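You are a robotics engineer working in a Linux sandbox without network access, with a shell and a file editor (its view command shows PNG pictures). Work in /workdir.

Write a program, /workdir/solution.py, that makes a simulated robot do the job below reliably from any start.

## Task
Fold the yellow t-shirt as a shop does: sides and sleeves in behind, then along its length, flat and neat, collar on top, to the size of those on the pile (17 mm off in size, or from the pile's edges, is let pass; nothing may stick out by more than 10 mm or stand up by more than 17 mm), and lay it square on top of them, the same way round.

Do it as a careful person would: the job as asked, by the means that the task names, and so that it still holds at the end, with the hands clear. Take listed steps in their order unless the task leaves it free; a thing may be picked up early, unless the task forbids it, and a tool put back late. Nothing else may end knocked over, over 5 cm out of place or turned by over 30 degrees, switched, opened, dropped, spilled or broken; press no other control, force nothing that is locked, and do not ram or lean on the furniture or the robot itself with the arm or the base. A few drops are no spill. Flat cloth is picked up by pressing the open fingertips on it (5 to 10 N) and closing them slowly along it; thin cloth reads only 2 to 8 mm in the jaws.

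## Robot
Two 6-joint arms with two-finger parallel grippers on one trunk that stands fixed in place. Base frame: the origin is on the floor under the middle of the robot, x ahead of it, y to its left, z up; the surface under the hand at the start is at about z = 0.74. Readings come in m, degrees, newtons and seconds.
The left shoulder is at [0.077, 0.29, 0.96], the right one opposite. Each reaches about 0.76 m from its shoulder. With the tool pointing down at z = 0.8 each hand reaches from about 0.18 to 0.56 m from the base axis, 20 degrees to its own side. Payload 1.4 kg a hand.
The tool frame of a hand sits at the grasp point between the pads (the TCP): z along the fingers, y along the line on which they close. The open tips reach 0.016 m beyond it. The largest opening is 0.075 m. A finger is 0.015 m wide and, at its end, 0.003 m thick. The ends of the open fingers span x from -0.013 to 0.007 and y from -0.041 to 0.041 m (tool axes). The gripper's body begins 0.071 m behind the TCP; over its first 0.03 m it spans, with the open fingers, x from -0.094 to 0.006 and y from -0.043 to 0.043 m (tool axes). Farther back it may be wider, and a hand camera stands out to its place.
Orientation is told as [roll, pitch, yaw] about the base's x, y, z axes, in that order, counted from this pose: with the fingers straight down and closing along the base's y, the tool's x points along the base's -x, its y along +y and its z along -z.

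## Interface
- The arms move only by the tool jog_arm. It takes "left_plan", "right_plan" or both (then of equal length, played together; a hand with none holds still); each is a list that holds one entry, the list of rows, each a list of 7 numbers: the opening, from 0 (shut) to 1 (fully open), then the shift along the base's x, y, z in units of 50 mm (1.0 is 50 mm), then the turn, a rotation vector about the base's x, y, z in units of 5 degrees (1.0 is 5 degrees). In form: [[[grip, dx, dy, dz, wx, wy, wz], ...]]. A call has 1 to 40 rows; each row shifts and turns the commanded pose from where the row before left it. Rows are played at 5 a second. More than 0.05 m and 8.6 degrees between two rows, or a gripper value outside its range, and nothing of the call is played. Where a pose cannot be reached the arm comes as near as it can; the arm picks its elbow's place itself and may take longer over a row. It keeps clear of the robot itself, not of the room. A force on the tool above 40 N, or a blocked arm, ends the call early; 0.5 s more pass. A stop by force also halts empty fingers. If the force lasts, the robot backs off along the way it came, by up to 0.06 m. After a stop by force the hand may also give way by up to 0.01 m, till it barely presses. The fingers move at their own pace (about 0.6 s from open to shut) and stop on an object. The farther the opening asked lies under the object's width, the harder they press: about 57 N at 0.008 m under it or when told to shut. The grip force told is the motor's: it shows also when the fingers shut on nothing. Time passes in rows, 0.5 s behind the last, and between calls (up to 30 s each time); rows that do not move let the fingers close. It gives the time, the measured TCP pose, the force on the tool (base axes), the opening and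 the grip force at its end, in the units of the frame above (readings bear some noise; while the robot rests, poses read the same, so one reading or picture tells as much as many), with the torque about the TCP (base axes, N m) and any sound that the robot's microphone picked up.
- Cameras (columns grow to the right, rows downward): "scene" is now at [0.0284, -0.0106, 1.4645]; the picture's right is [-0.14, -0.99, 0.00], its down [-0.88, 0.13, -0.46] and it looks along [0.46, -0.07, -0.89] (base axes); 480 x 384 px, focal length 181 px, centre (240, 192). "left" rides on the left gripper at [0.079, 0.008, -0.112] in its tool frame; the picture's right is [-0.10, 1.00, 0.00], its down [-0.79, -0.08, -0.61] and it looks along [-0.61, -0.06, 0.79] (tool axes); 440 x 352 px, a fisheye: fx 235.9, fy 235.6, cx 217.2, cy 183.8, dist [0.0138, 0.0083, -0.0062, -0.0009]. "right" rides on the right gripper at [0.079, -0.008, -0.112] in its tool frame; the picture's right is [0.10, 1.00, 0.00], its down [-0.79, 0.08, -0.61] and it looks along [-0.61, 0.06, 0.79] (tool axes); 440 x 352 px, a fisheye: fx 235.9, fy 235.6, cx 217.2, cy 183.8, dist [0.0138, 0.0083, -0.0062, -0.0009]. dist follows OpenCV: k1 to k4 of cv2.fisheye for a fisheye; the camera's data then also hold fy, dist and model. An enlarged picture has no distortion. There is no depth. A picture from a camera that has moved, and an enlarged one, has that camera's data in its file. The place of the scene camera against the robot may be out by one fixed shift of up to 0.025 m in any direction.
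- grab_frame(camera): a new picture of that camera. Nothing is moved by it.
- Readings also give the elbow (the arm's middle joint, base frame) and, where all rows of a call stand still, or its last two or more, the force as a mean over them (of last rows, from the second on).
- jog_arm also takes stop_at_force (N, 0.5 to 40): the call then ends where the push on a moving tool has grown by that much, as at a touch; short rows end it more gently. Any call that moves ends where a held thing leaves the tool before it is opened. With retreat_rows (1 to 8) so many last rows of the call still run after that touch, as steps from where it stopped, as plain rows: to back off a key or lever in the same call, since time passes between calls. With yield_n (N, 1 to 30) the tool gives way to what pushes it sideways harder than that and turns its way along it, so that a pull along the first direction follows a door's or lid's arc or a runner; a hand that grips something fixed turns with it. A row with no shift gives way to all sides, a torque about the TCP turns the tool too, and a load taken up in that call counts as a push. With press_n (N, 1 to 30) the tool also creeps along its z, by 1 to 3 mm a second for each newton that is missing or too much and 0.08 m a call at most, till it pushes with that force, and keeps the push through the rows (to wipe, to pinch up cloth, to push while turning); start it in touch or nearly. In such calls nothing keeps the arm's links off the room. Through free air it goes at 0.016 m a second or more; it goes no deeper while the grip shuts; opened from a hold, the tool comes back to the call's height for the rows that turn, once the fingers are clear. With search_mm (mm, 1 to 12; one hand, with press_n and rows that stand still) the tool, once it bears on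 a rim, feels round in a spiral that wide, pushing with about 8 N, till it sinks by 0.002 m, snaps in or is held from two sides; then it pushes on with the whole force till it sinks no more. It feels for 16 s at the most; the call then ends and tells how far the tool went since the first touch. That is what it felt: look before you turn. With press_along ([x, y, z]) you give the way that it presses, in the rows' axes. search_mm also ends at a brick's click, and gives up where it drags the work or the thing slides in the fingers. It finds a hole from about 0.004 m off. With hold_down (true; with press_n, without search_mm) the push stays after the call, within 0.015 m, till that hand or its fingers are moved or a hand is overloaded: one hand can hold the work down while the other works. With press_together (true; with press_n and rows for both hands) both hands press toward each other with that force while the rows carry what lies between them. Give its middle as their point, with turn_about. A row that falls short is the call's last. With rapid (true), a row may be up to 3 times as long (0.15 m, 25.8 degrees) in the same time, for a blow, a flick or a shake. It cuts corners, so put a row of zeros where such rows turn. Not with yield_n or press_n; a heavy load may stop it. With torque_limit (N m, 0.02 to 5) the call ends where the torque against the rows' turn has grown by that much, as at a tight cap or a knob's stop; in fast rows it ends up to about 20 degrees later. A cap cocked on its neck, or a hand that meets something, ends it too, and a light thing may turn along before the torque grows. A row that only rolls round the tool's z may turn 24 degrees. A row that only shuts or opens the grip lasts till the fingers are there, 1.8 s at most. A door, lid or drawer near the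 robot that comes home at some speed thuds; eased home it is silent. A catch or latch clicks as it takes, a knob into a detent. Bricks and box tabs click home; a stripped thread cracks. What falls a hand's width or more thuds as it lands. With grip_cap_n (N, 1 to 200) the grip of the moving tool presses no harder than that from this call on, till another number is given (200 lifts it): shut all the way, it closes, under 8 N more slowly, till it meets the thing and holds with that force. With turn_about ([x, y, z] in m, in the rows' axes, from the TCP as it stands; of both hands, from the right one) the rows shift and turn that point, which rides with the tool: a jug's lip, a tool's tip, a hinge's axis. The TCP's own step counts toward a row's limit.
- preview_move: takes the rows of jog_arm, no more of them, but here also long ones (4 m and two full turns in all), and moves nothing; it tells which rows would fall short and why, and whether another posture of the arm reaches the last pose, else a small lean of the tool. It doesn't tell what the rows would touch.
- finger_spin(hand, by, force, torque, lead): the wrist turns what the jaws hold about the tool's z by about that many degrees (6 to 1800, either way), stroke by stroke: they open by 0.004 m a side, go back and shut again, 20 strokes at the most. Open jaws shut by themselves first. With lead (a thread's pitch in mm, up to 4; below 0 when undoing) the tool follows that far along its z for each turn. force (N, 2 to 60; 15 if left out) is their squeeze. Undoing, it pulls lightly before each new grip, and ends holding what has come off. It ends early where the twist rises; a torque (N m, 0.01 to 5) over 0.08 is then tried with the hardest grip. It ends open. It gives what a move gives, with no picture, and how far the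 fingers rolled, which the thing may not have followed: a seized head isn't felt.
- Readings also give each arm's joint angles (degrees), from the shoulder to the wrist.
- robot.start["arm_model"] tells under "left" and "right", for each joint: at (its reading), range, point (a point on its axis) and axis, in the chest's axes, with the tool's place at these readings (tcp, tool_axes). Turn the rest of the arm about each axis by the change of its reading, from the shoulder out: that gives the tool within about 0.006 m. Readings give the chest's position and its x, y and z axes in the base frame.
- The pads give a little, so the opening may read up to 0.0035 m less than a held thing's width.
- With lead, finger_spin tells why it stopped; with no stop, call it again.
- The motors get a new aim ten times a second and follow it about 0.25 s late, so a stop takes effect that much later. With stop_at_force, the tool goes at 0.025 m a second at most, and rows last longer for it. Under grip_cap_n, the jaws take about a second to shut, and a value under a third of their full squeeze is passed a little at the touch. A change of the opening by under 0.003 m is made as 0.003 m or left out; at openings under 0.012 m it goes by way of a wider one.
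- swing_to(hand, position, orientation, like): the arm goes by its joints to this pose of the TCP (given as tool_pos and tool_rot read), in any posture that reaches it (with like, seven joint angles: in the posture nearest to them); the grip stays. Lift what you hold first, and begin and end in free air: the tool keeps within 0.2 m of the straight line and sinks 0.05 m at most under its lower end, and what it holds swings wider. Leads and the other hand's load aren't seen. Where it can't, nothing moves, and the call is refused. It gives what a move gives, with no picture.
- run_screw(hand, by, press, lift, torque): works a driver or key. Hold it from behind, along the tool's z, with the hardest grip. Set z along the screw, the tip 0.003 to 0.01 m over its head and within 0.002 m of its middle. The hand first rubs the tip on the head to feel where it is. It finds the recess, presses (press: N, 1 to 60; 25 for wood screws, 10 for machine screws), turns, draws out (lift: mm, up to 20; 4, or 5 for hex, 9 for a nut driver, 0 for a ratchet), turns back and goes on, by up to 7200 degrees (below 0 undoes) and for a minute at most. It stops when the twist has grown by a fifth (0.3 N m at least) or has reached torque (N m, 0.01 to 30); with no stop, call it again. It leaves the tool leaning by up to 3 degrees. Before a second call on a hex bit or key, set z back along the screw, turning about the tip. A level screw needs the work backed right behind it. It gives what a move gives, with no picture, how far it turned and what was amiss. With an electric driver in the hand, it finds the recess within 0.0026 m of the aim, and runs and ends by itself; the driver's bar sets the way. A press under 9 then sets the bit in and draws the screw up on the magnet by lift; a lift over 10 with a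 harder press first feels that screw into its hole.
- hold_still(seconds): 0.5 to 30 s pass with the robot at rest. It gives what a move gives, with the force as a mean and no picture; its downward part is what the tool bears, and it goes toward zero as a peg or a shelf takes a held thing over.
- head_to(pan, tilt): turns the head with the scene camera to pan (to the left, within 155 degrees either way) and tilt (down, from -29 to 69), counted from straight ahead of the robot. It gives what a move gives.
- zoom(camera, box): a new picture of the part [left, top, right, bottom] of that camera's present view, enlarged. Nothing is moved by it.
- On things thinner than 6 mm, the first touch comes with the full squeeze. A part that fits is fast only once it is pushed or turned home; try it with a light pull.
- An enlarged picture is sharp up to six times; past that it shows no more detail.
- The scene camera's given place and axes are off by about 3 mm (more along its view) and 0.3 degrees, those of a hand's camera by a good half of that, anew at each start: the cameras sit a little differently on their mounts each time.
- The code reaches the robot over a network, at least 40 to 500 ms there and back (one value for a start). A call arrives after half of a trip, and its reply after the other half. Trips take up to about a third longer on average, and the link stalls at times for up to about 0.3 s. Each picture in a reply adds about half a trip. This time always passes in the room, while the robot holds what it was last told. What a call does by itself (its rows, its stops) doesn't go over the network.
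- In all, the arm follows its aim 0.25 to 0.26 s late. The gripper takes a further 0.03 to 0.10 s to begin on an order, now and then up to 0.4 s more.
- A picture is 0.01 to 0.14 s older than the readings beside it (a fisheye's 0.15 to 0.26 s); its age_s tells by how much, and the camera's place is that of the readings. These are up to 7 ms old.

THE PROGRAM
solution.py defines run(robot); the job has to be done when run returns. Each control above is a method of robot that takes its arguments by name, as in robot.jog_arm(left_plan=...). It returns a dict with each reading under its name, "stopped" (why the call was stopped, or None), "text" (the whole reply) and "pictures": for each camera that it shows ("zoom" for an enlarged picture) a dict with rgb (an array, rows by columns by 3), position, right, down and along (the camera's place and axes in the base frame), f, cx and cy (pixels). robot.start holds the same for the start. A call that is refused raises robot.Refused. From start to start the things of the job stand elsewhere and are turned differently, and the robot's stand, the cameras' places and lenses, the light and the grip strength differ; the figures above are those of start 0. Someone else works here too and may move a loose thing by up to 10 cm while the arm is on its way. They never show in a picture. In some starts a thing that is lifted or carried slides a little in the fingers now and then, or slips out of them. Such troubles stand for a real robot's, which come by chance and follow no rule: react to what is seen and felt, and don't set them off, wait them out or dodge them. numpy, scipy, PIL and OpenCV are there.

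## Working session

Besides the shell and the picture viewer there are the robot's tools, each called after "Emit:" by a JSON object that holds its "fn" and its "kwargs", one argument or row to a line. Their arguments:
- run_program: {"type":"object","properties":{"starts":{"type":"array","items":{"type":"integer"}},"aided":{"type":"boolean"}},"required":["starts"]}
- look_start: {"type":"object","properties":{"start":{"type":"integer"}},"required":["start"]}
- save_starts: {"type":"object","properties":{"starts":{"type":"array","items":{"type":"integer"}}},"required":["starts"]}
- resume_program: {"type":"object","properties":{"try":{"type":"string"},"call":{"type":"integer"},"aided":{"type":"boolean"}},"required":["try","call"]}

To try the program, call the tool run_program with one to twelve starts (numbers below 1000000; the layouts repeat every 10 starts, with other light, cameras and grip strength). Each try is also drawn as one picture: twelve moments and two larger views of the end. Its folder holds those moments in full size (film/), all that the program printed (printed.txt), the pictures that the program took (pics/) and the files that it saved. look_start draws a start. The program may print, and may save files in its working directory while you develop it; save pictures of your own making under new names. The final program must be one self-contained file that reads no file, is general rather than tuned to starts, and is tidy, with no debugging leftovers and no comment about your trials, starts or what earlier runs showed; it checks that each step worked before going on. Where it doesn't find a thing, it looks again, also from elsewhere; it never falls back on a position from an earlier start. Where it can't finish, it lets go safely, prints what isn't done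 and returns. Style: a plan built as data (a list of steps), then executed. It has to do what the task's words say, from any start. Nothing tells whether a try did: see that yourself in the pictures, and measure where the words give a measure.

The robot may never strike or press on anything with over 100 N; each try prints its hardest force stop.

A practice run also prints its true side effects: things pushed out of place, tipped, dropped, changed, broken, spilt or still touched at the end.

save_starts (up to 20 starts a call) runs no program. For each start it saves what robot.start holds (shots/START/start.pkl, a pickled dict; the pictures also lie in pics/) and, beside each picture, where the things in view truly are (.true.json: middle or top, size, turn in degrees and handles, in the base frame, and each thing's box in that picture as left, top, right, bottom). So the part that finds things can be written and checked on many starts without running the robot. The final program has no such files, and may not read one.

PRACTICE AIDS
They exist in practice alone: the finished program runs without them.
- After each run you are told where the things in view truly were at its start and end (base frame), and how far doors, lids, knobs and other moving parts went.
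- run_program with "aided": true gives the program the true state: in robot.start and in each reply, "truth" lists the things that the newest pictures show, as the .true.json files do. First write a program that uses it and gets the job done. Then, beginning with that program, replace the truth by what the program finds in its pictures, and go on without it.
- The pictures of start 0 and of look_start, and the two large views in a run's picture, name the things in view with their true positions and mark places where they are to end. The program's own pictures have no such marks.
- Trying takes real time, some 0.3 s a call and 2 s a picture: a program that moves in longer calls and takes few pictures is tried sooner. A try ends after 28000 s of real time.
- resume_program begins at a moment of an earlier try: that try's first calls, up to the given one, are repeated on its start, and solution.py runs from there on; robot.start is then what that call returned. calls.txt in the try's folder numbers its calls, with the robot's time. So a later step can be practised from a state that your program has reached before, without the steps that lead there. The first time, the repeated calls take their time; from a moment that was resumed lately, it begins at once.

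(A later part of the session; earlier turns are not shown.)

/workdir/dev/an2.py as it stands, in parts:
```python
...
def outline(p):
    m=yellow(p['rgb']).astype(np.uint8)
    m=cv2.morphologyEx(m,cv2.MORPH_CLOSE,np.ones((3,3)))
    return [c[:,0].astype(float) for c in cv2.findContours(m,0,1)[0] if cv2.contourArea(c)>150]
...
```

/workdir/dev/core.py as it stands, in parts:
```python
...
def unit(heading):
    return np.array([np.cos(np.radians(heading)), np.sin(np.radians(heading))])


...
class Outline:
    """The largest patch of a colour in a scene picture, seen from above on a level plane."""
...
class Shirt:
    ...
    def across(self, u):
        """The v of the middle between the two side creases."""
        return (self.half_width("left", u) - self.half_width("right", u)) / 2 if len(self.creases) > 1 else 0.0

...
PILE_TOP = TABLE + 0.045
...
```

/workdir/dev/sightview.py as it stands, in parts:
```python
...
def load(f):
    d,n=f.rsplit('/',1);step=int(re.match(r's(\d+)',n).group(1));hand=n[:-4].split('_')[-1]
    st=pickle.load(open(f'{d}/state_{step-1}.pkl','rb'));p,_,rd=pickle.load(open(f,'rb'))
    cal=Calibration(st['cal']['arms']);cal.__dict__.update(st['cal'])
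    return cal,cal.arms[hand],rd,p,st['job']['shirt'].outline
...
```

```bash
cd /workdir; cat dev/devrun.py dev/dry.py dev/front.py dev/build.py; ls; ls runs 2>/dev/null | tail -20
```

```text
import os,re,time,pickle,shutil,copy,traceback,numpy as np,cv2
import core
from core import *
np.set_printoptions(precision=1,suppress=True,linewidth=200)
LOG=None
def log(*a):
    global LOG
    if LOG is None: LOG=open('log.txt','w')
    print(*a,file=LOG,flush=True)
def number(): return int(re.search(r'start(\d+)',os.getcwd()).group(1))
def mm(x): return np.round(np.array(x,float)*1000,1)
class Proxy:
    def __init__(s,r,n=0): s.r=r;s.start=r.start;s.Refused=r.Refused;s.n=n;s.tag='';s.t0=time.time();s.job=None;s.truth=None;s.k=0;s.T={}
    def __getattr__(s,name):
        def call(**k):
            import sys
            s.n+=1;r=getattr(s.r,name)(**k)
            for t in r.get('truth') or []:
                s.T[t['name'].split()[-2]]=t
                if 'yellow' in t['name']: s.truth=t
            if name=='jog_arm':
                f=sys._getframe(2).f_code.co_name
                if f in('carry','rub','move'): f=sys._getframe(3).f_code.co_name
                for h in HANDS:
                    if h+'_plan' in k and (f!='park' or r['stopped']):
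                        a=s.job.body.arms[h]
                        log(f"  {s.n:3d} {f[:10]:10s} t={r['time_s']:.0f} w={time.time()-s.t0:.0f} {h[0]} p={np.round(np.array(a.pose[:3])*1000).astype(int)} o={np.round(a.pose[3:6]).astype(int)} err={mm(a.tip(r)-a.pose[:3])} F={np.array(r[h+'_ft_force'])} op={r[h+'_opening']*1000:.1f} gf={r[h+'_grasp_force']:.0f}"+(f" STOP={r['stopped']}" if r['stopped'] else ''))
                ex=[l for l in r['text'].split('\n') if l and not re.match(r'(stops so|time_s|left_|right_|chest|head|left joints|right joints)',l)]
                if ex: log('     ',ex)
            for c,p in (r.get('pictures') or {}).items():
                if c=='zoom' and s.tag.startswith('s10') and s.truth: log(f'  {s.n:3d} TRUE',onpile(s.T))
                if c!='scene':
                    nm=f'{s.tag}_{s.n:03d}_{c}'
                    cv2.imwrite(nm+'.png',p['rgb'][...,::-1])
                    if c=='zoom': p={**p,'position':np.add(p['position'],[0,0,s.job.body.camera_rise])}
                    pickle.dump((p,r.get('truth'),{k:v for k,v in s.job.body.readings.items() if k not in('pictures','text')}),open(nm+'.pkl','wb'))
            return r
        return call
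def describe(s):
    d=s.distance(s.outline.points)
    return f"m={mm(s.middle)} h={s.heading:.1f} ax={s.axis:.1f} "+' '.join(f'{k}={mm(v)}' for k,v in s.creases.items())+f" W={s.width*1000:.0f} L={s.length*1000:.0f} res={np.abs(d).mean()*1000:.1f} out={d.max()*1000:.1f} in={d.min()*1000:.1f}"
def instrument(job,px):
    for name in('look_at_shirt','look_at_pile'):
        def f(*a,old=getattr(job,name),name=name,**k):
            s=old(*a,**k);log(f'  {px.n:3d} {name[8:]}',describe(s),*(['top',px.truth['top_z']] if px.truth else []));return s
        setattr(job,name,f)
    cal=job.body.calibration
    def sight(arm,*a,old=cal.sight,**k):
        ok=old(arm,*a,**k);u=np.r_[[1000]*3,[57.3]*3]
        log(f'  {px.n:3d} sight',arm.name[0],ok,np.round(getattr(cal,'fit',0),2),*(('innov',(cal.last[1]-cal.last[0])*u,'sd',cal.last[2]*u) if ok else ()));return ok
    cal.sight=sight
def save(job,px,i):
    b=job.body
    st=dict(job={k:v for k,v in job.__dict__.items() if k!='body' and not callable(v)},body={k:v for k,v in b.__dict__.items() if k not in('robot','calibration','readings','move') and not callable(v)},
            cal={k:v for k,v in b.calibration.__dict__.items() if not callable(v)},n=px.n)
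    pickle.dump(st,open(f'state_{i}.pkl','wb'));log(f'== state {i} saved at call {px.n}')
def begin(robot,state=None):
    shutil.copy('/workdir/dev/core.py','core_used.py')
    px=Proxy(robot);job=Job(px);px.job=job
    if state:
        st=pickle.load(open(state,'rb'))
        job.__dict__.update(st['job']);job.body.__dict__.update(st['body']);job.body.calibration.__dict__.update(st['cal']);px.n=st['n']
    instrument(job,px)
    return job,px
def steps(job,px,first,last,go_on=False):
    core.print=lambda *a:(log('PRINT',*a),print(*a))
    for i,st in list(enumerate(core.PLAN))[first:last]:
        px.tag=f's{i}';log('##',i,st.what)
        try: fault=carry_out(job,st._replace(fault=lenient(st) if go_on else st.fault))
        except Trouble as e: fault=f'(raised) {e}'
        if fault:
            log('FAULT',fault);print('FAULT',i,fault)
            try: px.zoom(camera='scene',box=[120,80,400,304])
            except Exception: pass
            return False
        save(job,px,i)
        if px.truth and i in(5,7,8,10,11): log('TRUTH',i,skew(px.truth),onpile(px.T) if i>9 else '')
    return True
def lenient(st):
    def f(job,**k):
        r=st.fault(job,**k)
        if r and ('askew' in r or 'square' in r): log('IGNORED',r);return None
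        return r
    return f
def closeups(job,px,names=('let_go',)):
    for name in names:
        def f(*a,old=getattr(job,name),name=name,**k):
            t=px.tag;px.tag=t+name[0]
            for h in HANDS: px.grab_frame(camera=h)
            px.zoom(camera='scene',box=[130,90,390,298])
            px.tag=t;return old(*a,**k)
        setattr(job,name,f)
def ticket():
    import fcntl
    with open('/workdir/dev/ticket','a+') as f:
        fcntl.flock(f,fcntl.LOCK_EX);f.seek(0);n=f.read().split().count(str(number()));f.write(f'{number()}\n')
    return n
def filmed(job,px,fn,cuts,box=[150,70,410,278],hands=HANDS):
    body=job.body;old=body.move
    def move(w,*a,**k):
        import sys
        n=len(list(w.values())[0])
        if fn not in(sys._getframe(1).f_code.co_name,sys._getframe(2).f_code.co_name) or n<=max(cuts): return old(w,*a,**k)
        for i,j in zip([0]+cuts,cuts+[n]):
            old({h:p[i:j] for h,p in w.items()},*a,**k)
            t=px.tag;px.tag=t+'f'
            for h in hands: px.grab_frame(camera=h)
            px.zoom(camera='scene',box=box);px.tag=t
    body.move=move

def skew(t):
    c=np.array(t['own_corners'])[:,:2];n=np.array(t['neck'][:2]);C=np.array(t['corners'])[:,:2]
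    hem=c[:2].mean(0);d=c[1]-c[0];w=np.linalg.norm(d);d/=w
    return f"hemspread={w*1000:.0f} neck-hem lateral={(n-hem)@d*1000:.0f} along={(n-hem)@np.array([-d[1],d[0]])*1000:.0f} sides={np.round(np.linalg.norm(C-np.roll(C,1,0),axis=1)*1000)} top={t['top_z']}"

def onpile(T):
    g=T['green'];h=g['yaw']+90;A=np.array([unit(h),unit(h+90)]);c=np.array(g['centre'][:2])
    f=lambda p:np.round((np.array(p)[...,:2]-c)@A.T*1000).astype(int).tolist()
    y=T['yellow']
    return f"green={np.round(c*1000)} h={h:.0f} blue={f(T['blue']['centre'])} yellow={f(y['centre'])} box={f(y['corners'])} hem={f(y['own_corners'][:2])} neck={f(y['neck'])} top={y['top_z']}"
# dry run: fake robot, reports reach / clearance margins of every move
import sys;sys.path.insert(0,'/workdir/dev')
import build,core,pickle
from core import *
def box(x,y,z,n=4): return np.array([[a,b,c] for a in np.linspace(*x,n) for b in np.linspace(*y,n) for c in np.linspace(*z,n)])
HANDPTS=np.vstack([box((-.006,.094),(-.043,.043),(.087,.12)),box((-.1,-.065),(-.022,.022),(.108,.148),3),box((.014,.074),(-.03,.03),(.12,.2),3),box((-.007,.013),(-.01,.01),(.0,.08),2)])
def body_points(arm,q):
    tip,R,_=arm.forward(q);P=HANDPTS@R.T+tip
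    a=turn('z',q[0]);b=a@turn('y',q[1]);c=b@turn('y',q[2]);d=c@turn('y',q[3])
    p2=arm.shoulder+.02*a[:,0]+UPPER_ARM*b[:,2];p3=p2+c@FOREARM;p4=p3-WRIST*d[:,2]
    L=np.vstack([np.linspace(arm.shoulder,p2,6),np.linspace(p2,p3,7),np.linspace(p3,p4,3)])
    return P,L
def margins(arms,qs,pile=None):
    from scipy.spatial.distance import cdist
    B={h:body_points(arms[h],qs[h]) for h in qs};m={}
    for h,(P,L) in B.items():
        q=np.degrees(qs[h])
        m[h[0]+'plate']=min(np.maximum(P[:,0]-.17,P[:,2]-.85).min(),np.maximum(L[-1,0]-.21,L[-1,2]-.89))*1000
        if pile is not None:
            l=np.abs((P[:-8,:2]-pile.middle)@np.array([unit(pile.axis),unit(pile.axis+90)]).T)-[.125,.105]
            m[h[0]+'pile']=np.maximum(l.max(1),P[:-8,2]-PT[0]).min()*1000
        m[h[0]+'table']=(P[:-8,2].min()-.74)*1000
        m[h[0]+'J6']=118-abs(q[5]);m[h[0]+'J5']=90-abs(q[4]);m[h[0]+'J4']=min(178+q[3],5-q[3])
    (P,L),(Q,M)=B['left'],B['right']
    m['hands']=min(cdist(P,Q).min(),cdist(P,M).min()-.04,cdist(L,Q).min()-.04,cdist(L,M).min()-.115)*1000
    return m
PT=[.791]
class FakeOutline:
    level=.746
    def inset(s,p,*a): return p
class Fake:
    class Refused(Exception): pass
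    def __init__(s,start): s.start=start;s.t=0
    def jog_arm(s,**k):
        n=len([v for kk,v in k.items() if 'plan' in kk][0][0]);s.t+=n*.2+.7
        A=s.job.body.arms;r={'stopped':None,'text':''}
        for h,a in A.items():
            tip,R,_=a.forward(a.q);r[h+'_tool_pos']=tip+R@TIP_TO_TCP;r[h+'_tool_rot']=Rotation.from_matrix(R).as_euler('xyz',degrees=True);r[h+'_opening']=.003;r[h+'_grasp_force']=50
        return r
    def head_to(s,**k): pass
    def grab_frame(s,camera): return {'pictures':{camera:None}}
def make(start):
    st=pickle.load(open(f'/workdir/shots/{start}/start.pkl','rb'))
    import json,glob
    T={t['name']:t for t in json.load(open(glob.glob(f'/workdir/shots/{start+10*(start==4)}/pics/*scene*.true.json')[0]))['things']}
    f=Fake(st);job=Job(f);f.job=job
    y=T['yellow t-shirt'];C=np.array(y['own_corners'])[:,:2];o=(C[0]+C[1])/2;u=np.array(y['neck'][:2])-o;u/=np.linalg.norm(u)
    job.shirt=Shirt(o+u*MIDDLE,heading_of(u))
    g=T['folded green t-shirt'];h=g['yaw']+90
    job.pile=Shirt(np.array(g['centre'][:2])-unit(h)*(COLLAR-.1145-MIDDLE),h,{'left':(.0945,.0945),'right':(.0945,.0945),'end':(.223,.223)})
    job.body.calibration.sight=lambda *a:True
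    job.shirt.outline=FakeOutline()
    def look(*a):
        job.body.park();job.shirt=job.hoped or job.shirt;job.hoped=None;return job.shirt
    job.look_at_shirt=look
    job.body.close_up=lambda *a:(None,job.shirt.outline);Shirt.followed=lambda s,*a:s
    job.body.tip=lambda h:np.array(job.body.pose(h)[:3])
    def lookp():
        p=job.body.pose('right');l=sys._getframe(1).f_locals
        if 'fingers' in l:
            m=l['pile'].middle+l['side']*l['length']*unit(l['pile'].axis+l['twist']/2+90);job.pile=replace(job.pile,centre=job.pile.centre+m-job.pile.middle)
            if job.verbose: print('   pile',m.round(3),round(job.pile.axis),'lever',round(l['lever'],3))
        job.body.park();return job.pile
    job.look_at_pile=lookp
    job.pile.outline=FakeOutline()
    def after(st):
        if st.action is Job.fold_length:
            job.shirt.centre=job.at-[.402-MIDDLE,0];print('   fold end',job.at.round(3)) if job.verbose else 0
        if st.action is Job.push_pile:
            pass
        if st.action is Job.lay_on_pile: PT[0]=.826
        if st.action is Job.smooth: PT[0]=.791
    def let_go(a,old=job.let_go):
        job.at=np.mean([job.body.pose(h).xy for h in HANDS],0);old(a)
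    job.let_go=let_go
    job.fake_after=after
    rec={h:[] for h in HANDS}
    for h,a in job.body.arms.items():
        def row(p,a=a,h=h,old=a.row):
            r=old(p);rec[h].append((a.q.copy(),np.degrees(Rotation.from_matrix(a.forward(a.q)[1]@p.attitude.T).magnitude())));return r
        a.row=row
    old=job.body.move;job.worst={}
    def move(w,*a,**k):
        for h in rec: rec[h].clear()
        old(w,*a,**k);A=job.body.arms;M={}
        for i in range(max(map(len,rec.values()))):
            m=margins(A,{h:rec[h][i][0] if rec[h] else A[h].q for h in rec},None if sys._getframe(1).f_code.co_name=='push_pile' and i>7 else job.pile)
            for h in rec: m[h[0]+'lean']=-rec[h][i][1] if rec[h] else 0
            for kk,v in m.items():
                if v<M.get(kk,(1e9,))[0]: M[kk]=(v,i)
        for kk,v in M.items(): job.worst[kk]=min(job.worst.get(kk,1e9),v[0])
        if job.verbose: print(f'     {sys._getframe(1).f_code.co_name:12s} n={i+1:3d}',' '.join(f'{kk}={v[0]:.0f}@{v[1]}' for kk,v in M.items() if v[0]<(-.5 if 'lean' in kk else 12 if 'J' in kk else 35)))
    job.body.move=move
    return job,f
if __name__=='__main__':
    for a in sys.argv[2:]: exec(a)
    starts=eval(sys.argv[1]);W={}
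    for start in starts:
        job,f=make(start);job.verbose=len(starts)==1
        job.body.park()
        for i,st in enumerate(PLAN[1:]):
            if job.verbose: print(st.what,f'{f.t:.0f}')
            job.worst={}
            if st.action is Job.smooth: job.shirt.outline.points=np.array([job.shirt.at(u,v) for u,v in[(0,.12),(.4,.12),(0,-.12),(.38,-.12)]])
            st.action(job,**st.settings)
            if st.action is Job.push_pile: st.action(job,**st.settings);assert not st.fault(job,**st.settings)
            if hasattr(job,'fake_after'): job.fake_after(st)
            for k,v in job.worst.items():
                if v<W.setdefault(st.what,{}).get(k,(1e9,))[0]: W[st.what][k]=(v,start)
    for w,M in W.items(): print(w,':',' '.join(f'{kk}={v[0]:.0f}#{v[1]}' for kk,v in M.items() if v[0]<(-.5 if 'lean' in kk else 12 if 'J' in kk else 35)))
    print('time',f.t)
import sys,glob,pickle;sys.path.insert(0,'/workdir/dev')
from core import *
np.set_printoptions(precision=1,suppress=True,linewidth=200)
def front(O,heading):
    axes=np.array([unit(heading),unit(heading+90)]);along,across=(O.points@axes.T).T
    back=along.max()-along;mid=np.percentile(across[(back>.035)&(back<.1)],[5,95]).mean()
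    return np.array([np.percentile(along[(back<.05)&(abs(across-mid)<.07)],70),mid])
for d in sorted(glob.glob('runs/034*')):
    if not glob.glob(d+'/state_10.pkl'): continue
    J=pickle.load(open(d+'/state_10.pkl','rb'));P=J['job']['pile'];org=J['cal']['state'][:2]
    A=np.array([unit(P.axis),unit(P.axis+90)]);fp=front(P.outline,P.axis)
    (cx,cy),(w,h),a=cv2.minAreaRect((P.outline.points*1000).astype('f4'))
    f0=sorted(glob.glob(d+'/s10_*zoom.pkl'),key=lambda f:int(f.split('_')[-2]));T0={t['name'].split()[-2]:t for f in f0[::-1] for t in pickle.load(open(f,'rb'))[1]};g=np.array(T0['green']['centre'][:2])
    o=f"{d[-4:]} rect={min(w,h):.0f}x{max(w,h):.0f} rectmid-true={A@(np.array([cx,cy])/1e3-org-g)*1e3} model-true={A@(P.middle-org-g)*1e3} dh={P.axis-T0['green']['yaw']-90:.1f} front-model={(fp-A@P.middle)*1e3}"
    for f in sorted(glob.glob(d+'/s10l*zoom.pkl'))+[f0[-1]]:
        p,t,r=pickle.load(open(f,'rb'));T={x['name'].split()[-2]:x for x in t}
        O=Outline(p,deep_yellow,P.middle-.22,P.middle+.22,PILE_TOP+.015,.001)
        C=(np.array(T['yellow']['corners'])[:,:2]-g)@A.T;C=C[np.argsort(C[:,0])]
        o+=f" | seen {(front(O,P.axis)-fp)*1e3} true {C[2:].mean(0)*1e3} near {C[:2].mean(0)*1e3}"
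    print(o)
import glob
src=''.join(open(f).read() for f in sorted(glob.glob('/workdir/dev/parts/*.py')))
open('/workdir/dev/core.py','w').write(src)
dev
pics
runs
shots
solution.py
start0
032_start1033
032_start1034
032_start1035
032_start1036
032_start1037
032_start1038
032_start1039
033_start4
034_start1040
034_start1041
034_start1042
034_start1043
034_start1044
034_start1045
034_start1046
034_start1047
034_start1048
034_start1049
034_start1050
034_start1051
```

```bash
cd /workdir; ls runs/034_start1040 | head -100 | tr '\n' ' '; echo; grep -h "TRUTH\|TRUE" runs/034_start1040/log.txt; python - <<'E'
import pickle,glob
for f in sorted(glob.glob('runs/034_start1040/s1[01]*zoom.pkl')):
    p,t,r=pickle.load(open(f,'rb'));print(f,[x['name'] for x in t or []])
E
```

```text
calls.txt core_used.py film film.png log.txt pics printed.txt s0_004_zoom.pkl s0_004_zoom.png s0_006_zoom.pkl s0_006_zoom.png s0_008_zoom.pkl s0_008_zoom.png s10_096_zoom.pkl s10_096_zoom.png s10_098_zoom.pkl s10_098_zoom.png s10_100_left.pkl s10_100_left.png s10_101_right.pkl s10_101_right.png s10_124_zoom.pkl s10_124_zoom.png s10f_104_left.pkl s10f_104_left.png s10f_105_zoom.pkl s10f_105_zoom.png s10f_107_left.pkl s10f_107_left.png s10f_108_zoom.pkl s10f_108_zoom.png s10f_110_left.pkl s10f_110_left.png s10f_111_zoom.pkl s10f_111_zoom.png s10f_113_left.pkl s10f_113_left.png s10f_114_zoom.pkl s10f_114_zoom.png s10f_116_left.pkl s10f_116_left.png s10f_117_zoom.pkl s10f_117_zoom.png s10l_118_left.pkl s10l_118_left.png s10l_119_right.pkl s10l_119_right.png s10l_120_zoom.pkl s10l_120_zoom.png s10z_126_left.pkl s10z_126_left.png s10z_127_right.pkl s10z_127_right.png s11_130_zoom.pkl s11_130_zoom.png s11_135_zoom.pkl s11_135_zoom.png s11_137_zoom.pkl s11_137_zoom.png s11_142_zoom.pkl s11_142_zoom.png s1_010_left.pkl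 s1_010_left.png s1_011_right.pkl s1_011_right.png s1_015_zoom.pkl s1_015_zoom.png s3_017_right.pkl s3_017_right.png s3_018_left.pkl s3_018_left.png s3_024_zoom.pkl s3_024_zoom.png s4_026_left.pkl s4_026_left.png s4_027_right.pkl s4_027_right.png s4_031_zoom.pkl s4_031_zoom.png s5_033_right.pkl s5_033_right.png s5_034_left.pkl s5_034_left.png s5_040_zoom.pkl s5_040_zoom.png s6_042_left.pkl s6_042_left.png s6_043_right.pkl s6_043_right.png s6_047_zoom.pkl s6_047_zoom.png s7_049_left.pkl s7_049_left.png s7_050_right.pkl s7_050_right.png s7_055_zoom.pkl s7_055_zoom.png s7_057_zoom.pkl s7_057_zoom.png s7_059_left.pkl 
TRUTH 5 hemspread=58 neck-hem lateral=-14 along=-424 sides=[182. 420. 183. 422.] top=0.77 
TRUTH 7 hemspread=61 neck-hem lateral=-23 along=-14 sides=[213. 179. 203. 186.] top=0.779 
TRUTH 8 hemspread=62 neck-hem lateral=-22 along=-16 sides=[213. 177. 202. 186.] top=0.777 
   96 TRUE green=[379. -63.] h=9 blue=[13, 9] yellow=[276, 18] box=[[174, 98], [190, -79], [392, -78], [388, 108]] hem=[[385, 41], [386, -21]] neck=[370, 33] top=0.777
   98 TRUE green=[379. -63.] h=9 blue=[13, 9] yellow=[276, 18] box=[[174, 98], [190, -79], [392, -78], [388, 108]] hem=[[385, 41], [386, -21]] neck=[370, 33] top=0.777
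  105 TRUE green=[379. -63.] h=9 blue=[13, 9] yellow=[157, -1] box=[[104, 89], [109, -90], [246, -105], [256, 80]] hem=[[247, 14], [244, -47]] neck=[233, 6] top=0.87
  108 TRUE green=[379. -63.] h=9 blue=[13, 9] yellow=[119, -2] box=[[54, 90], [54, -90], [208, -109], [224, 77]] hem=[[213, 12], [207, -51]] neck=[195, 5] top=0.866
  111 TRUE green=[379. -63.] h=9 blue=[13, 9] yellow=[76, -1] box=[[-3, 87], [0, -92], [171, -105], [179, 79]] hem=[[173, 13], [172, -48]] neck=[144, 9] top=0.861
  114 TRUE green=[379. -63.] h=9 blue=[13, 9] yellow=[24, -3] box=[[-57, 87], [-56, -93], [125, -105], [141, 72]] hem=[[137, 13], [135, -59]] neck=[113, 3] top=0.855
  117 TRUE green=[379. -63.] h=9 blue=[13, 9] yellow=[-1, -3] box=[[-87, 88], [-86, -93], [108, -111], [125, 76]] hem=[[115, 11], [110, -58]] neck=[88, 3] top=0.834
  120 TRUE green=[379. -63.] h=9 blue=[13, 9] yellow=[-1, -3] box=[[-87, 88], [-86, -93], [108, -111], [125, 76]] hem=[[115, 11], [110, -58]] neck=[88, 3] top=0.834
  124 TRUE green=[379. -63.] h=9 blue=[13, 9] yellow=[-2, -3] box=[[-93, 89], [-100, -90], [108, -111], [125, 76]] hem=[[115, 11], [111, -59]] neck=[87, 3] top=0.823
TRUTH 10 hemspread=70 neck-hem lateral=-26 along=-28 sides=[219. 179. 209. 188.] top=0.823 green=[379. -63.] h=9 blue=[13, 9] yellow=[-2, -3] box=[[-93, 89], [-100, -90], [108, -111], [125, 76]] hem=[[115, 11], [111, -59]] neck=[87, 3] top=0.823
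TRUTH 11 hemspread=71 neck-hem lateral=-26 along=-27 sides=[219. 179. 208. 189.] top=0.823 green=[ 475. -424.] h=17 blue=[13, 8] yellow=[-2, -4] box=[[-94, 87], [-99, -92], [108, -111], [125, 77]] hem=[[115, 12], [112, -59]] neck=[88, 3] top=0.823
runs/034_start1040/s10_096_zoom.pkl ['yellow t-shirt']
runs/034_start1040/s10_098_zoom.pkl ['yellow t-shirt']
runs/034_start1040/s10_124_zoom.pkl ['yellow t-shirt']
runs/034_start1040/s10f_105_zoom.pkl ['yellow t-shirt', 'folded green t-shirt', 'folded blue t-shirt', 'linen board']
runs/034_start1040/s10f_108_zoom.pkl ['yellow t-shirt', 'folded green t-shirt', 'folded blue t-shirt', 'linen board']
runs/034_start1040/s10f_111_zoom.pkl ['yellow t-shirt', 'folded green t-shirt', 'folded blue t-shirt', 'linen board']
runs/034_start1040/s10f_114_zoom.pkl ['yellow t-shirt', 'folded green t-shirt', 'folded blue t-shirt', 'linen board']
runs/034_start1040/s10f_117_zoom.pkl ['yellow t-shirt', 'folded green t-shirt', 'folded blue t-shirt', 'linen board']
runs/034_start1040/s10l_120_zoom.pkl ['yellow t-shirt', 'folded green t-shirt', 'folded blue t-shirt', 'linen board']
runs/034_start1040/s11_130_zoom.pkl ['yellow t-shirt']
runs/034_start1040/s11_135_zoom.pkl ['yellow t-shirt', 'folded green t-shirt', 'folded blue t-shirt', 'linen board']
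runs/034_start1040/s11_137_zoom.pkl ['yellow t-shirt', 'folded green t-shirt', 'folded blue t-shirt', 'linen board']
runs/034_start1040/s11_142_zoom.pkl ['yellow t-shirt', 'folded green t-shirt', 'folded blue t-shirt', 'linen board']
```

```bash
cd /workdir; cat > dev/front.py <<'E'
import sys,glob,pickle,re;sys.path.insert(0,'/workdir/dev')
from core import *
np.set_printoptions(precision=1,suppress=True,linewidth=200)
def front(O,heading):
    axes=np.array([unit(heading),unit(heading+90)]);along,across=(O.points@axes.T).T
    back=along.max()-along;mid=np.percentile(across[(back>.035)&(back<.1)],[5,95]).mean()
    return np.array([np.percentile(along[(back<.05)&(abs(across-mid)<.07)],70),mid])
for d in sorted(glob.glob('runs/034*')):
    if not glob.glob(d+'/state_10.pkl'): continue
    J=pickle.load(open(d+'/state_10.pkl','rb'));P=J['job']['pile'];org=J['cal']['state'][:2]
    A=np.array([unit(P.axis),unit(P.axis+90)]);fp=front(P.outline,P.axis)
    (cx,cy),(w,h),a=cv2.minAreaRect((P.outline.points*1000).astype('f4'))
    f0=sorted(glob.glob(d+'/s10_*zoom.pkl'),key=lambda f:int(f.split('_')[-2]));fl=sorted(glob.glob(d+'/s10l*zoom.pkl'))
    T0={t['name'].split()[-2]:t for t in pickle.load(open(fl[0],'rb'))[1]};g=np.array(T0['green']['centre'][:2])
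    o=f"{d[-4:]} rect={min(w,h):.0f}x{max(w,h):.0f} rectmid-true={A@(np.array([cx,cy])/1e3-org-g)*1e3} model-true={A@(P.middle-org-g)*1e3} dh={P.axis-T0['green']['yaw']-90:.1f} front-model={(fp-A@P.middle)*1e3}"
    for f in fl+[f0[-1]]:
        p,t,r=pickle.load(open(f,'rb'));T={x['name'].split()[-2]:x for x in t}
        O=Outline(p,deep_yellow,P.middle-.22,P.middle+.22,PILE_TOP+.015,.001)
        C=(np.array(T['yellow']['corners'])[:,:2]-g)@A.T;C=C[np.argsort(C[:,0])]
        o+=f"\n      | seen {(front(O,P.axis)-fp)*1e3} true {C[2:].mean(0)*1e3} near {C[:2].mean(0)*1e3}"
    print(o)
E
python dev/front.py; python - <<'E'
import pickle,glob
p,t,r=pickle.load(open('/workdir/runs/034_start1040/s10l_120_zoom.pkl','rb'))
for x in t: print(x)
E
```

```text
1040 rect=183x223 rectmid-true=[ 0.  -1.6] model-true=[ 1.7 -2.3] dh=0.7 front-model=[104.1   0.2]
      | seen [14.1 -8.7] true [116.5 -19. ] near [-86.5  -1.4]
      | seen [16.7 -9.2] true [116.5 -19. ] near [-96.8   0.4]
1041 rect=181x222 rectmid-true=[-4.4  6.7] model-true=[-2.   5.9] dh=0.4 front-model=[103.7   0.2]
      | seen [12.3  9.2] true [122.   14.2] near [-88.8  -0.4]
      | seen [13.4  9.1] true [121.3  13.3] near [-95.3   0.1]
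1042 rect=182x222 rectmid-true=[10.3  0.2] model-true=[12.1 -0.7] dh=0.9 front-model=[103.6   0. ]
      | seen [12.8  8.9] true [122.    4.4] near [-80.9  -3.4]
      | seen [13.8  7.5] true [122.    4.4] near [-92.1  -0.5]
1044 rect=182x223 rectmid-true=[-8.7  1.3] model-true=[-6.1  0.8] dh=1.4 front-model=[103.2   0. ]
      | seen [19.7 16.4] true [122.4  14.6] near [-91.2  -3.3]
      | seen [21.1 16.1] true [122.7  13.9] near [-96.9  -1.4]
1045 rect=181x223 rectmid-true=[12.5 -1. ] model-true=[14.8 -1. ] dh=0.7 front-model=[103.3   0.2]
      | seen [ 5.  -1.6] true [129.6   2.1] near [-73.1   5.2]
      | seen [ 8.  -3.2] true [129.1   2.2] near [-80.9   2.8]
1049 rect=182x222 rectmid-true=[-2.1  2.3] model-true=[-0.   0.9] dh=0.6 front-model=[103.7   0.1]
      | seen [11.1 -3.2] true [128.5  -4.9] near [-76.3  -1.4]
      | seen [13.  -4.3] true [128.5  -4.9] near [-85.3  -3.9]
1050 rect=182x222 rectmid-true=[ 1.9 -2. ] model-true=[ 4.1 -2.7] dh=1.0 front-model=[103.7   0.2]
      | seen [17.1  3.6] true [126.8  -4.5] near [-84.6  -3.5]
      | seen [18.6  2.3] true [126.8  -4.5] near [-92.2   1.7]
1051 rect=181x224 rectmid-true=[-4.8  6.6] model-true=[-3.3  6.7] dh=0.8 front-model=[104.1   0.3]
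      | seen [14.8 -6. ] true [118.4   4. ] near [-91.   2.]
      | seen [16.8 -7.1] true [118.4   4. ] near [-98.5  -0.3]
{'name': 'yellow t-shirt', 'centre': [0.378, -0.066, 0.804], 'corners': [[0.279, 0.01, 0.816], [0.309, -0.168, 0.823], [0.503, -0.156, 0.784], [0.491, 0.032, 0.792]], 'top_z': 0.834, 'own_corners': [[0.491, -0.034, 0.802], [0.497, -0.103, 0.806], [0.402, -0.091, 0.795], [0.368, -0.019, 0.799]], 'lies_open': 0.28, 'neck': [0.465, -0.046, 0.799]}
{'name': 'folded green t-shirt', 'centre': [0.379, -0.063, 0.78], 'size': [0.189, 0.229, 0.021], 'yaw': -81.0, 'tilt': 0, 'foot_top_z': [0.77, 0.791]}
{'name': 'folded blue t-shirt', 'centre': [0.39, -0.052, 0.759], 'size': [0.189, 0.229, 0.021], 'yaw': -84.0, 'tilt': 0, 'foot_top_z': [0.747, 0.771]}
{'name': 'linen board', 'centre': [0.383, -0.057, 0.744], 'size': [0.22, 0.26, 0.009], 'yaw': -83.0, 'tilt': 0, 'foot_top_z': [0.74, 0.749]}
```

```bash
cd /workdir; cat dev/mont.py dev/ortho.py dev/fitview.py; python dev/mont.py 'runs/034_start10*/s10l*zoom.png'
```

```text
import sys,glob,cv2,numpy as np,os
args=sys.argv[1:]
cols=3;sc=1.0
fs=[]
for a in args:
    if a.startswith('c='): cols=int(a[2:])
    elif a.startswith('s='): sc=float(a[2:])
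    else: fs+=sorted(glob.glob(a))
ims=[]
for f in fs:
    im=cv2.imread(f)
    im=cv2.resize(im,None,fx=sc,fy=sc,interpolation=cv2.INTER_AREA if sc<1 else cv2.INTER_CUBIC)
    t=f.split('/');lab=(t[-2].split('start')[-1]+' ' if len(t)>1 else '')+t[-1][:-4]
    cv2.putText(im,lab,(4,14),0,0.5,(0,0,0),3);cv2.putText(im,lab,(4,14),0,0.5,(255,255,255),1)
    ims.append(im)
h=max(i.shape[0] for i in ims);w=max(i.shape[1] for i in ims)
rows=-(-len(ims)//cols)
M=np.zeros((rows*h,cols*w,3),np.uint8)
for k,im in enumerate(ims):
    M[k//cols*h:k//cols*h+im.shape[0],k%cols*w:k%cols*w+im.shape[1]]=im
cv2.imwrite('/workdir/dev/m.png',M)
print(len(ims),M.shape)
# ortho.py zoom.pkl ... : ortho view at height z= with a 5 cm grid; c= s= w=
import sys,glob,pickle;sys.path.insert(0,'/workdir/dev')
from core import *
o=dict(c=3,s=1.5,w=.32,z=0,g=1);ims=[]
for a in sys.argv[1:]:
    if a[1]=='=': o[a[0]]=float(a[2:]);continue
    for f in sorted(glob.glob(a)):
        p,truth,_=pickle.load(open(f,'rb'))
        T=[t for t in truth or [] if 'yellow' in t['name']]
        z=o['z'] or (T[0]['top_z']-.008 if T else .76)
        O=Outline(p,yellow,(.1,-.7),(.9,.6),z,.002)
        c=(O.points.min(0)+O.points.max(0))/2;r=.001/o['s'];w=o['w']
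        X,Y=np.meshgrid(np.arange(c[0]+w/2,c[0]-w/2,-r),np.arange(c[1]+w/2,c[1]-w/2,-r),indexing='ij')
        im=cv2.remap(p['rgb'],(pixels_of(p,np.dstack([X,Y,X*0+z]))-.5).astype('f4'),None,cv2.INTER_CUBIC)[...,::-1].copy()
        if o['g']:
            g=((X-c[0]+r/2)%.05<r)|((Y-c[1]+r/2)%.05<r);g&=(np.indices(X.shape).sum(0)%6<2);im[g]=(255,0,0)
        t=f.split('/');lab=t[-2].split('start')[-1]+' '+t[-1][:-9]
        cv2.putText(im,lab,(4,16),0,0.55,(0,0,0),3);cv2.putText(im,lab,(4,16),0,0.55,(255,255,255),1);ims.append(im)
cols=int(o['c']);h=max(i.shape[0] for i in ims);w=max(i.shape[1] for i in ims)
M=np.zeros((-(-len(ims)//cols)*h,cols*w,3),np.uint8)
for k,im in enumerate(ims): M[k//cols*h:k//cols*h+im.shape[0],k%cols*w:k%cols*w+im.shape[1]]=im
cv2.imwrite('/workdir/dev/m.png',M);print(M.shape)
# fitview.py run_dir:state ... : ortho of the last outline with the fitted model
import sys,glob,pickle;sys.path.insert(0,'/workdir/dev')
from core import *
o=dict(c=3,s=1.0,w=.6,h=.6,k=0,m=1);ims=[]
for a in sys.argv[1:]:
    if a[1]=='=': o[a[0]]=float(a[2:]);continue
    for f in sorted(glob.glob(a)):
        st=pickle.load(open(f,'rb'));S=st['job']['pile' if o['k'] else 'shirt'];O=S.outline
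        c=(O.points.min(0)+O.points.max(0))/2;r=.001/o['s']
        X,Y=np.meshgrid(np.arange(c[0]+o['h']/2,c[0]-o['h']/2,-r),np.arange(c[1]+o['w']/2,c[1]-o['w']/2,-r),indexing='ij')
        im=cv2.remap(O.rgb,((X-O.low[0])/O.cell).astype('f4'),((Y-O.low[1])/O.cell).astype('f4'),cv2.INTER_CUBIC)[...,::-1].copy()
        if o['m']:
            d=S.distance(np.c_[X[::2,::2].ravel(),Y[::2,::2].ravel()]).reshape(X[::2,::2].shape)
            im[::2,::2][np.abs(d)<r]=(0,0,255)
        t=f.split('/');lab=t[-2].split('start')[-1]+' '+t[-1][:-4]
        cv2.putText(im,lab,(4,16),0,0.55,(0,0,0),3);cv2.putText(im,lab,(4,16),0,0.55,(255,255,255),1);ims.append(im)
cols=int(o['c']);h=max(i.shape[0] for i in ims);w=max(i.shape[1] for i in ims)
M=np.zeros((-(-len(ims)//cols)*h,cols*w,3),np.uint8)
for k,im in enumerate(ims): M[k//cols*h:k//cols*h+im.shape[0],k%cols*w:k%cols*w+im.shape[1]]=im
cv2.imwrite('/workdir/dev/m.png',M);print(M.shape)
8 (1152, 1440, 3)
```

View /workdir/dev/m.png

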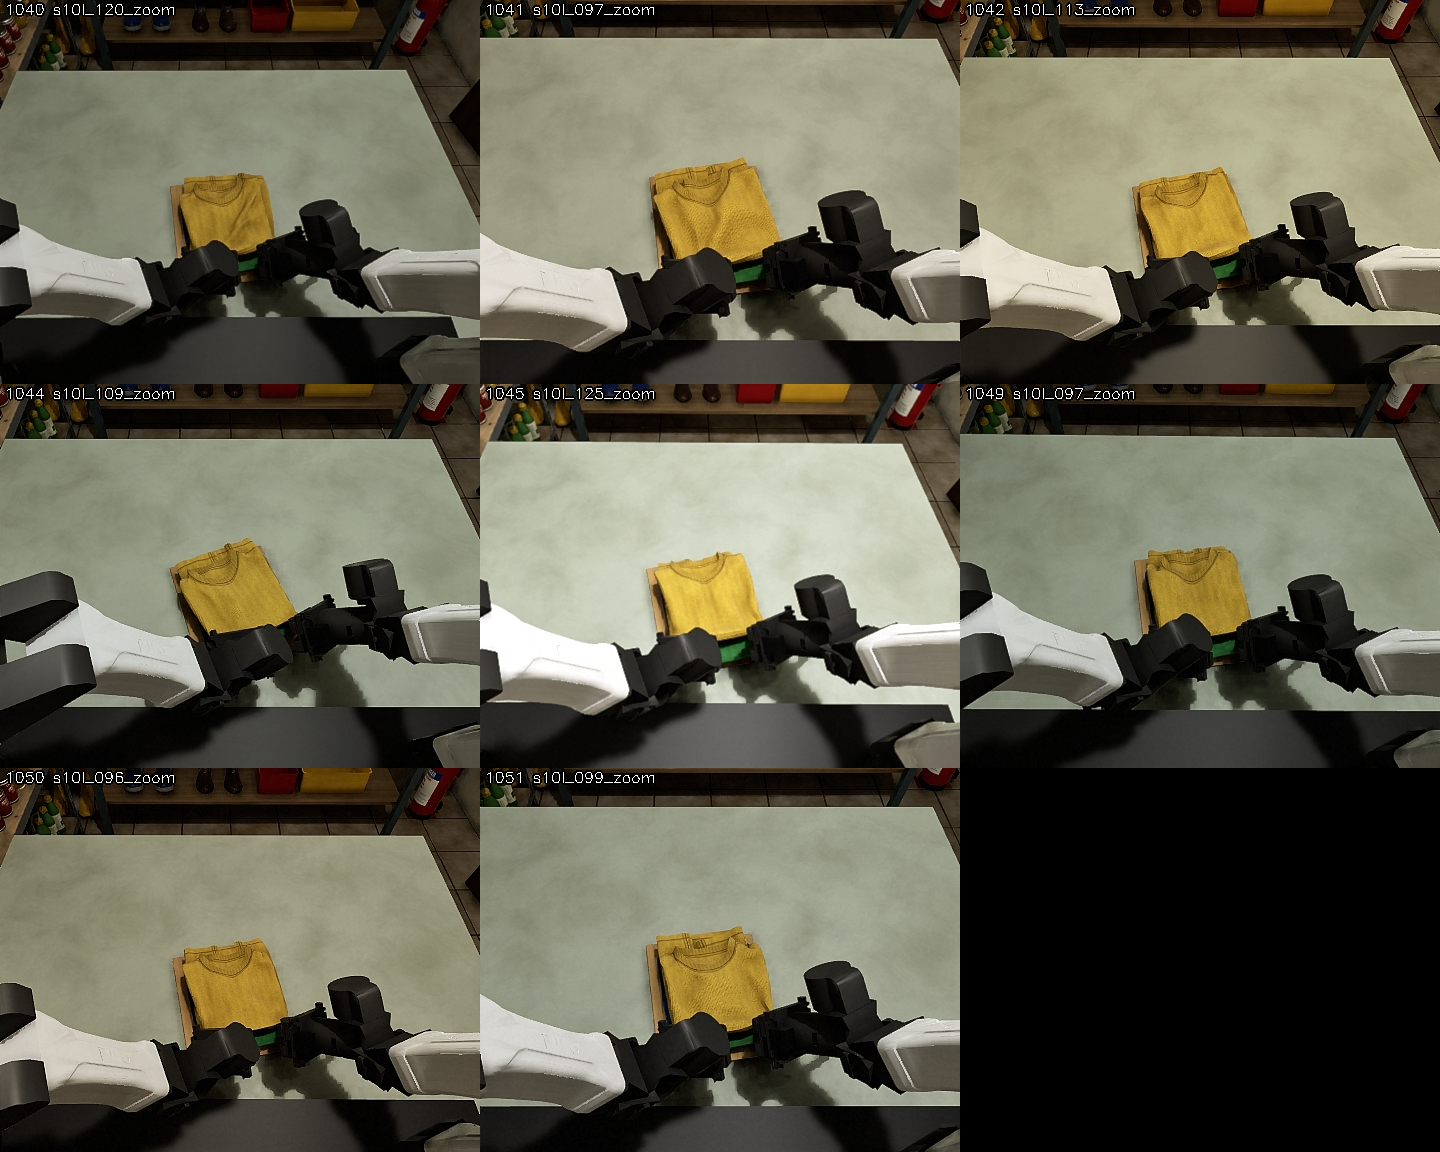

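```bash
cd /workdir; cat > dev/front.py <<'E'
import sys,glob,pickle,re;sys.path.insert(0,'/workdir/dev')
from core import *
np.set_printoptions(precision=1,suppress=True,linewidth=200)
R=[]
for d in sorted(glob.glob('runs/034*')):
    if not glob.glob(d+'/state_10.pkl'): continue
    J=pickle.load(open(d+'/state_10.pkl','rb'));P=J['job']['pile'];org=J['cal']['state'][:2]
    A=np.array([unit(P.axis),unit(P.axis+90)])
    f0=sorted(glob.glob(d+'/s10_*zoom.pkl'),key=lambda f:int(f.split('_')[-2]));fl=sorted(glob.glob(d+'/s10l*zoom.pkl'))
    T0={t['name'].split()[-2]:t for t in pickle.load(open(fl[0],'rb'))[1]};g=np.array(T0['green']['centre'][:2])
    a,c=((P.outline.points-P.middle)@A.T).T
    o=f"{d[-4:]} pile seen {a.min()*1e3:.0f} {a.max()*1e3:.0f} lat {np.percentile(c,[5,95]).round(3)*1e3}";row=[]
    for f in fl+[f0[-1]]:
        p,t,r=pickle.load(open(f,'rb'));T={x['name'].split()[-2]:x for x in t}
        O=Outline(p,deep_yellow,P.middle-.22,P.middle+.22,.815,.001)
        a,c=((O.points-P.middle)@A.T).T
        C=(np.array(T['yellow']['corners'])[:,:2]-g)@A.T;C=C[np.argsort(C[:,0])]
        near=np.percentile(a[(abs(c)<.06)&(a<0)],[1,10,30]);
        o+=f" | near seen {near*1e3} true {C[:2].mean(0)*1e3}"
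        row+=[near[1],C[:2,0].mean(),C[:,0].mean()]
    print(o);R.append(row)
R=np.array(R)*1e3;print(R.mean(0),R.std(0));print(np.corrcoef(R.T).round(2));print((R[:,0]-R[:,4]).std(),(R[:,0]-R[:,5]).std())
E
python dev/front.py; python dev/ortho.py c=4 s=1.2 w=.3 z=.81 'runs/034_start10*/s10l*zoom.pkl'
```

```text
1040 pile seen -113 110 lat [-90.  90.] | near seen [-88.3 -86.  -78.8] true [-86.5  -1.4] | near seen [-102.8 -102.2 -101.4] true [-96.8   0.4]
1041 pile seen -113 109 lat [-89.  89.] | near seen [-92.8 -91.5 -88.1] true [-88.8  -0.4] | near seen [-105.2 -104.3 -103.4] true [-95.3   0.1]
1042 pile seen -113 110 lat [-89.  89.] | near seen [-86.6 -85.4 -82.6] true [-80.9  -3.4] | near seen [-100.9 -100.6 -100.3] true [-92.1  -0.5]
1044 pile seen -114 109 lat [-89.  90.] | near seen [-87.4 -85.8 -79.6] true [-91.2  -3.3] | near seen [-108.3 -107.1 -101.8] true [-96.9  -1.4]
1045 pile seen -114 109 lat [-89.  89.] | near seen [-94.1 -93.5 -90.4] true [-73.1   5.2] | near seen [-101.2 -100.   -99.4] true [-80.9   2.8]
1049 pile seen -113 110 lat [-89.  89.] | near seen [-88.7 -86.9 -82.7] true [-76.3  -1.4] | near seen [-100.   -99.5  -99.2] true [-85.3  -3.9]
1050 pile seen -113 109 lat [-89.  90.] | near seen [-94.8 -91.5 -88.9] true [-84.6  -3.5] | near seen [-102.9 -102.2 -101.5] true [-92.2   1.7]
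1051 pile seen -113 110 lat [-89.  89.] | near seen [-97.9 -96.  -89.5] true [-91.   2.] | near seen [-109.4 -108.9 -108.4] true [-98.5  -0.3]
[ -89.6  -84.1   19.6 -103.1  -92.2   15.5] [3.8 6.3 5.  3.2 5.8 4.9]
[[ 1.   0.1 -0.   0.3 -0.1 -0.1]
 [ 0.1  1.   1.   0.9  1.   0.9]
 [-0.   1.   1.   0.8  1.   1. ]
 [ 0.3  0.9  0.8  1.   0.8  0.7]
 [-0.1  1.   1.   0.8  1.   1. ]
 [-0.1  0.9  1.   0.7  1.   1. ]]
7.16904816864034 6.445411833754721
(722, 1440, 3)
```

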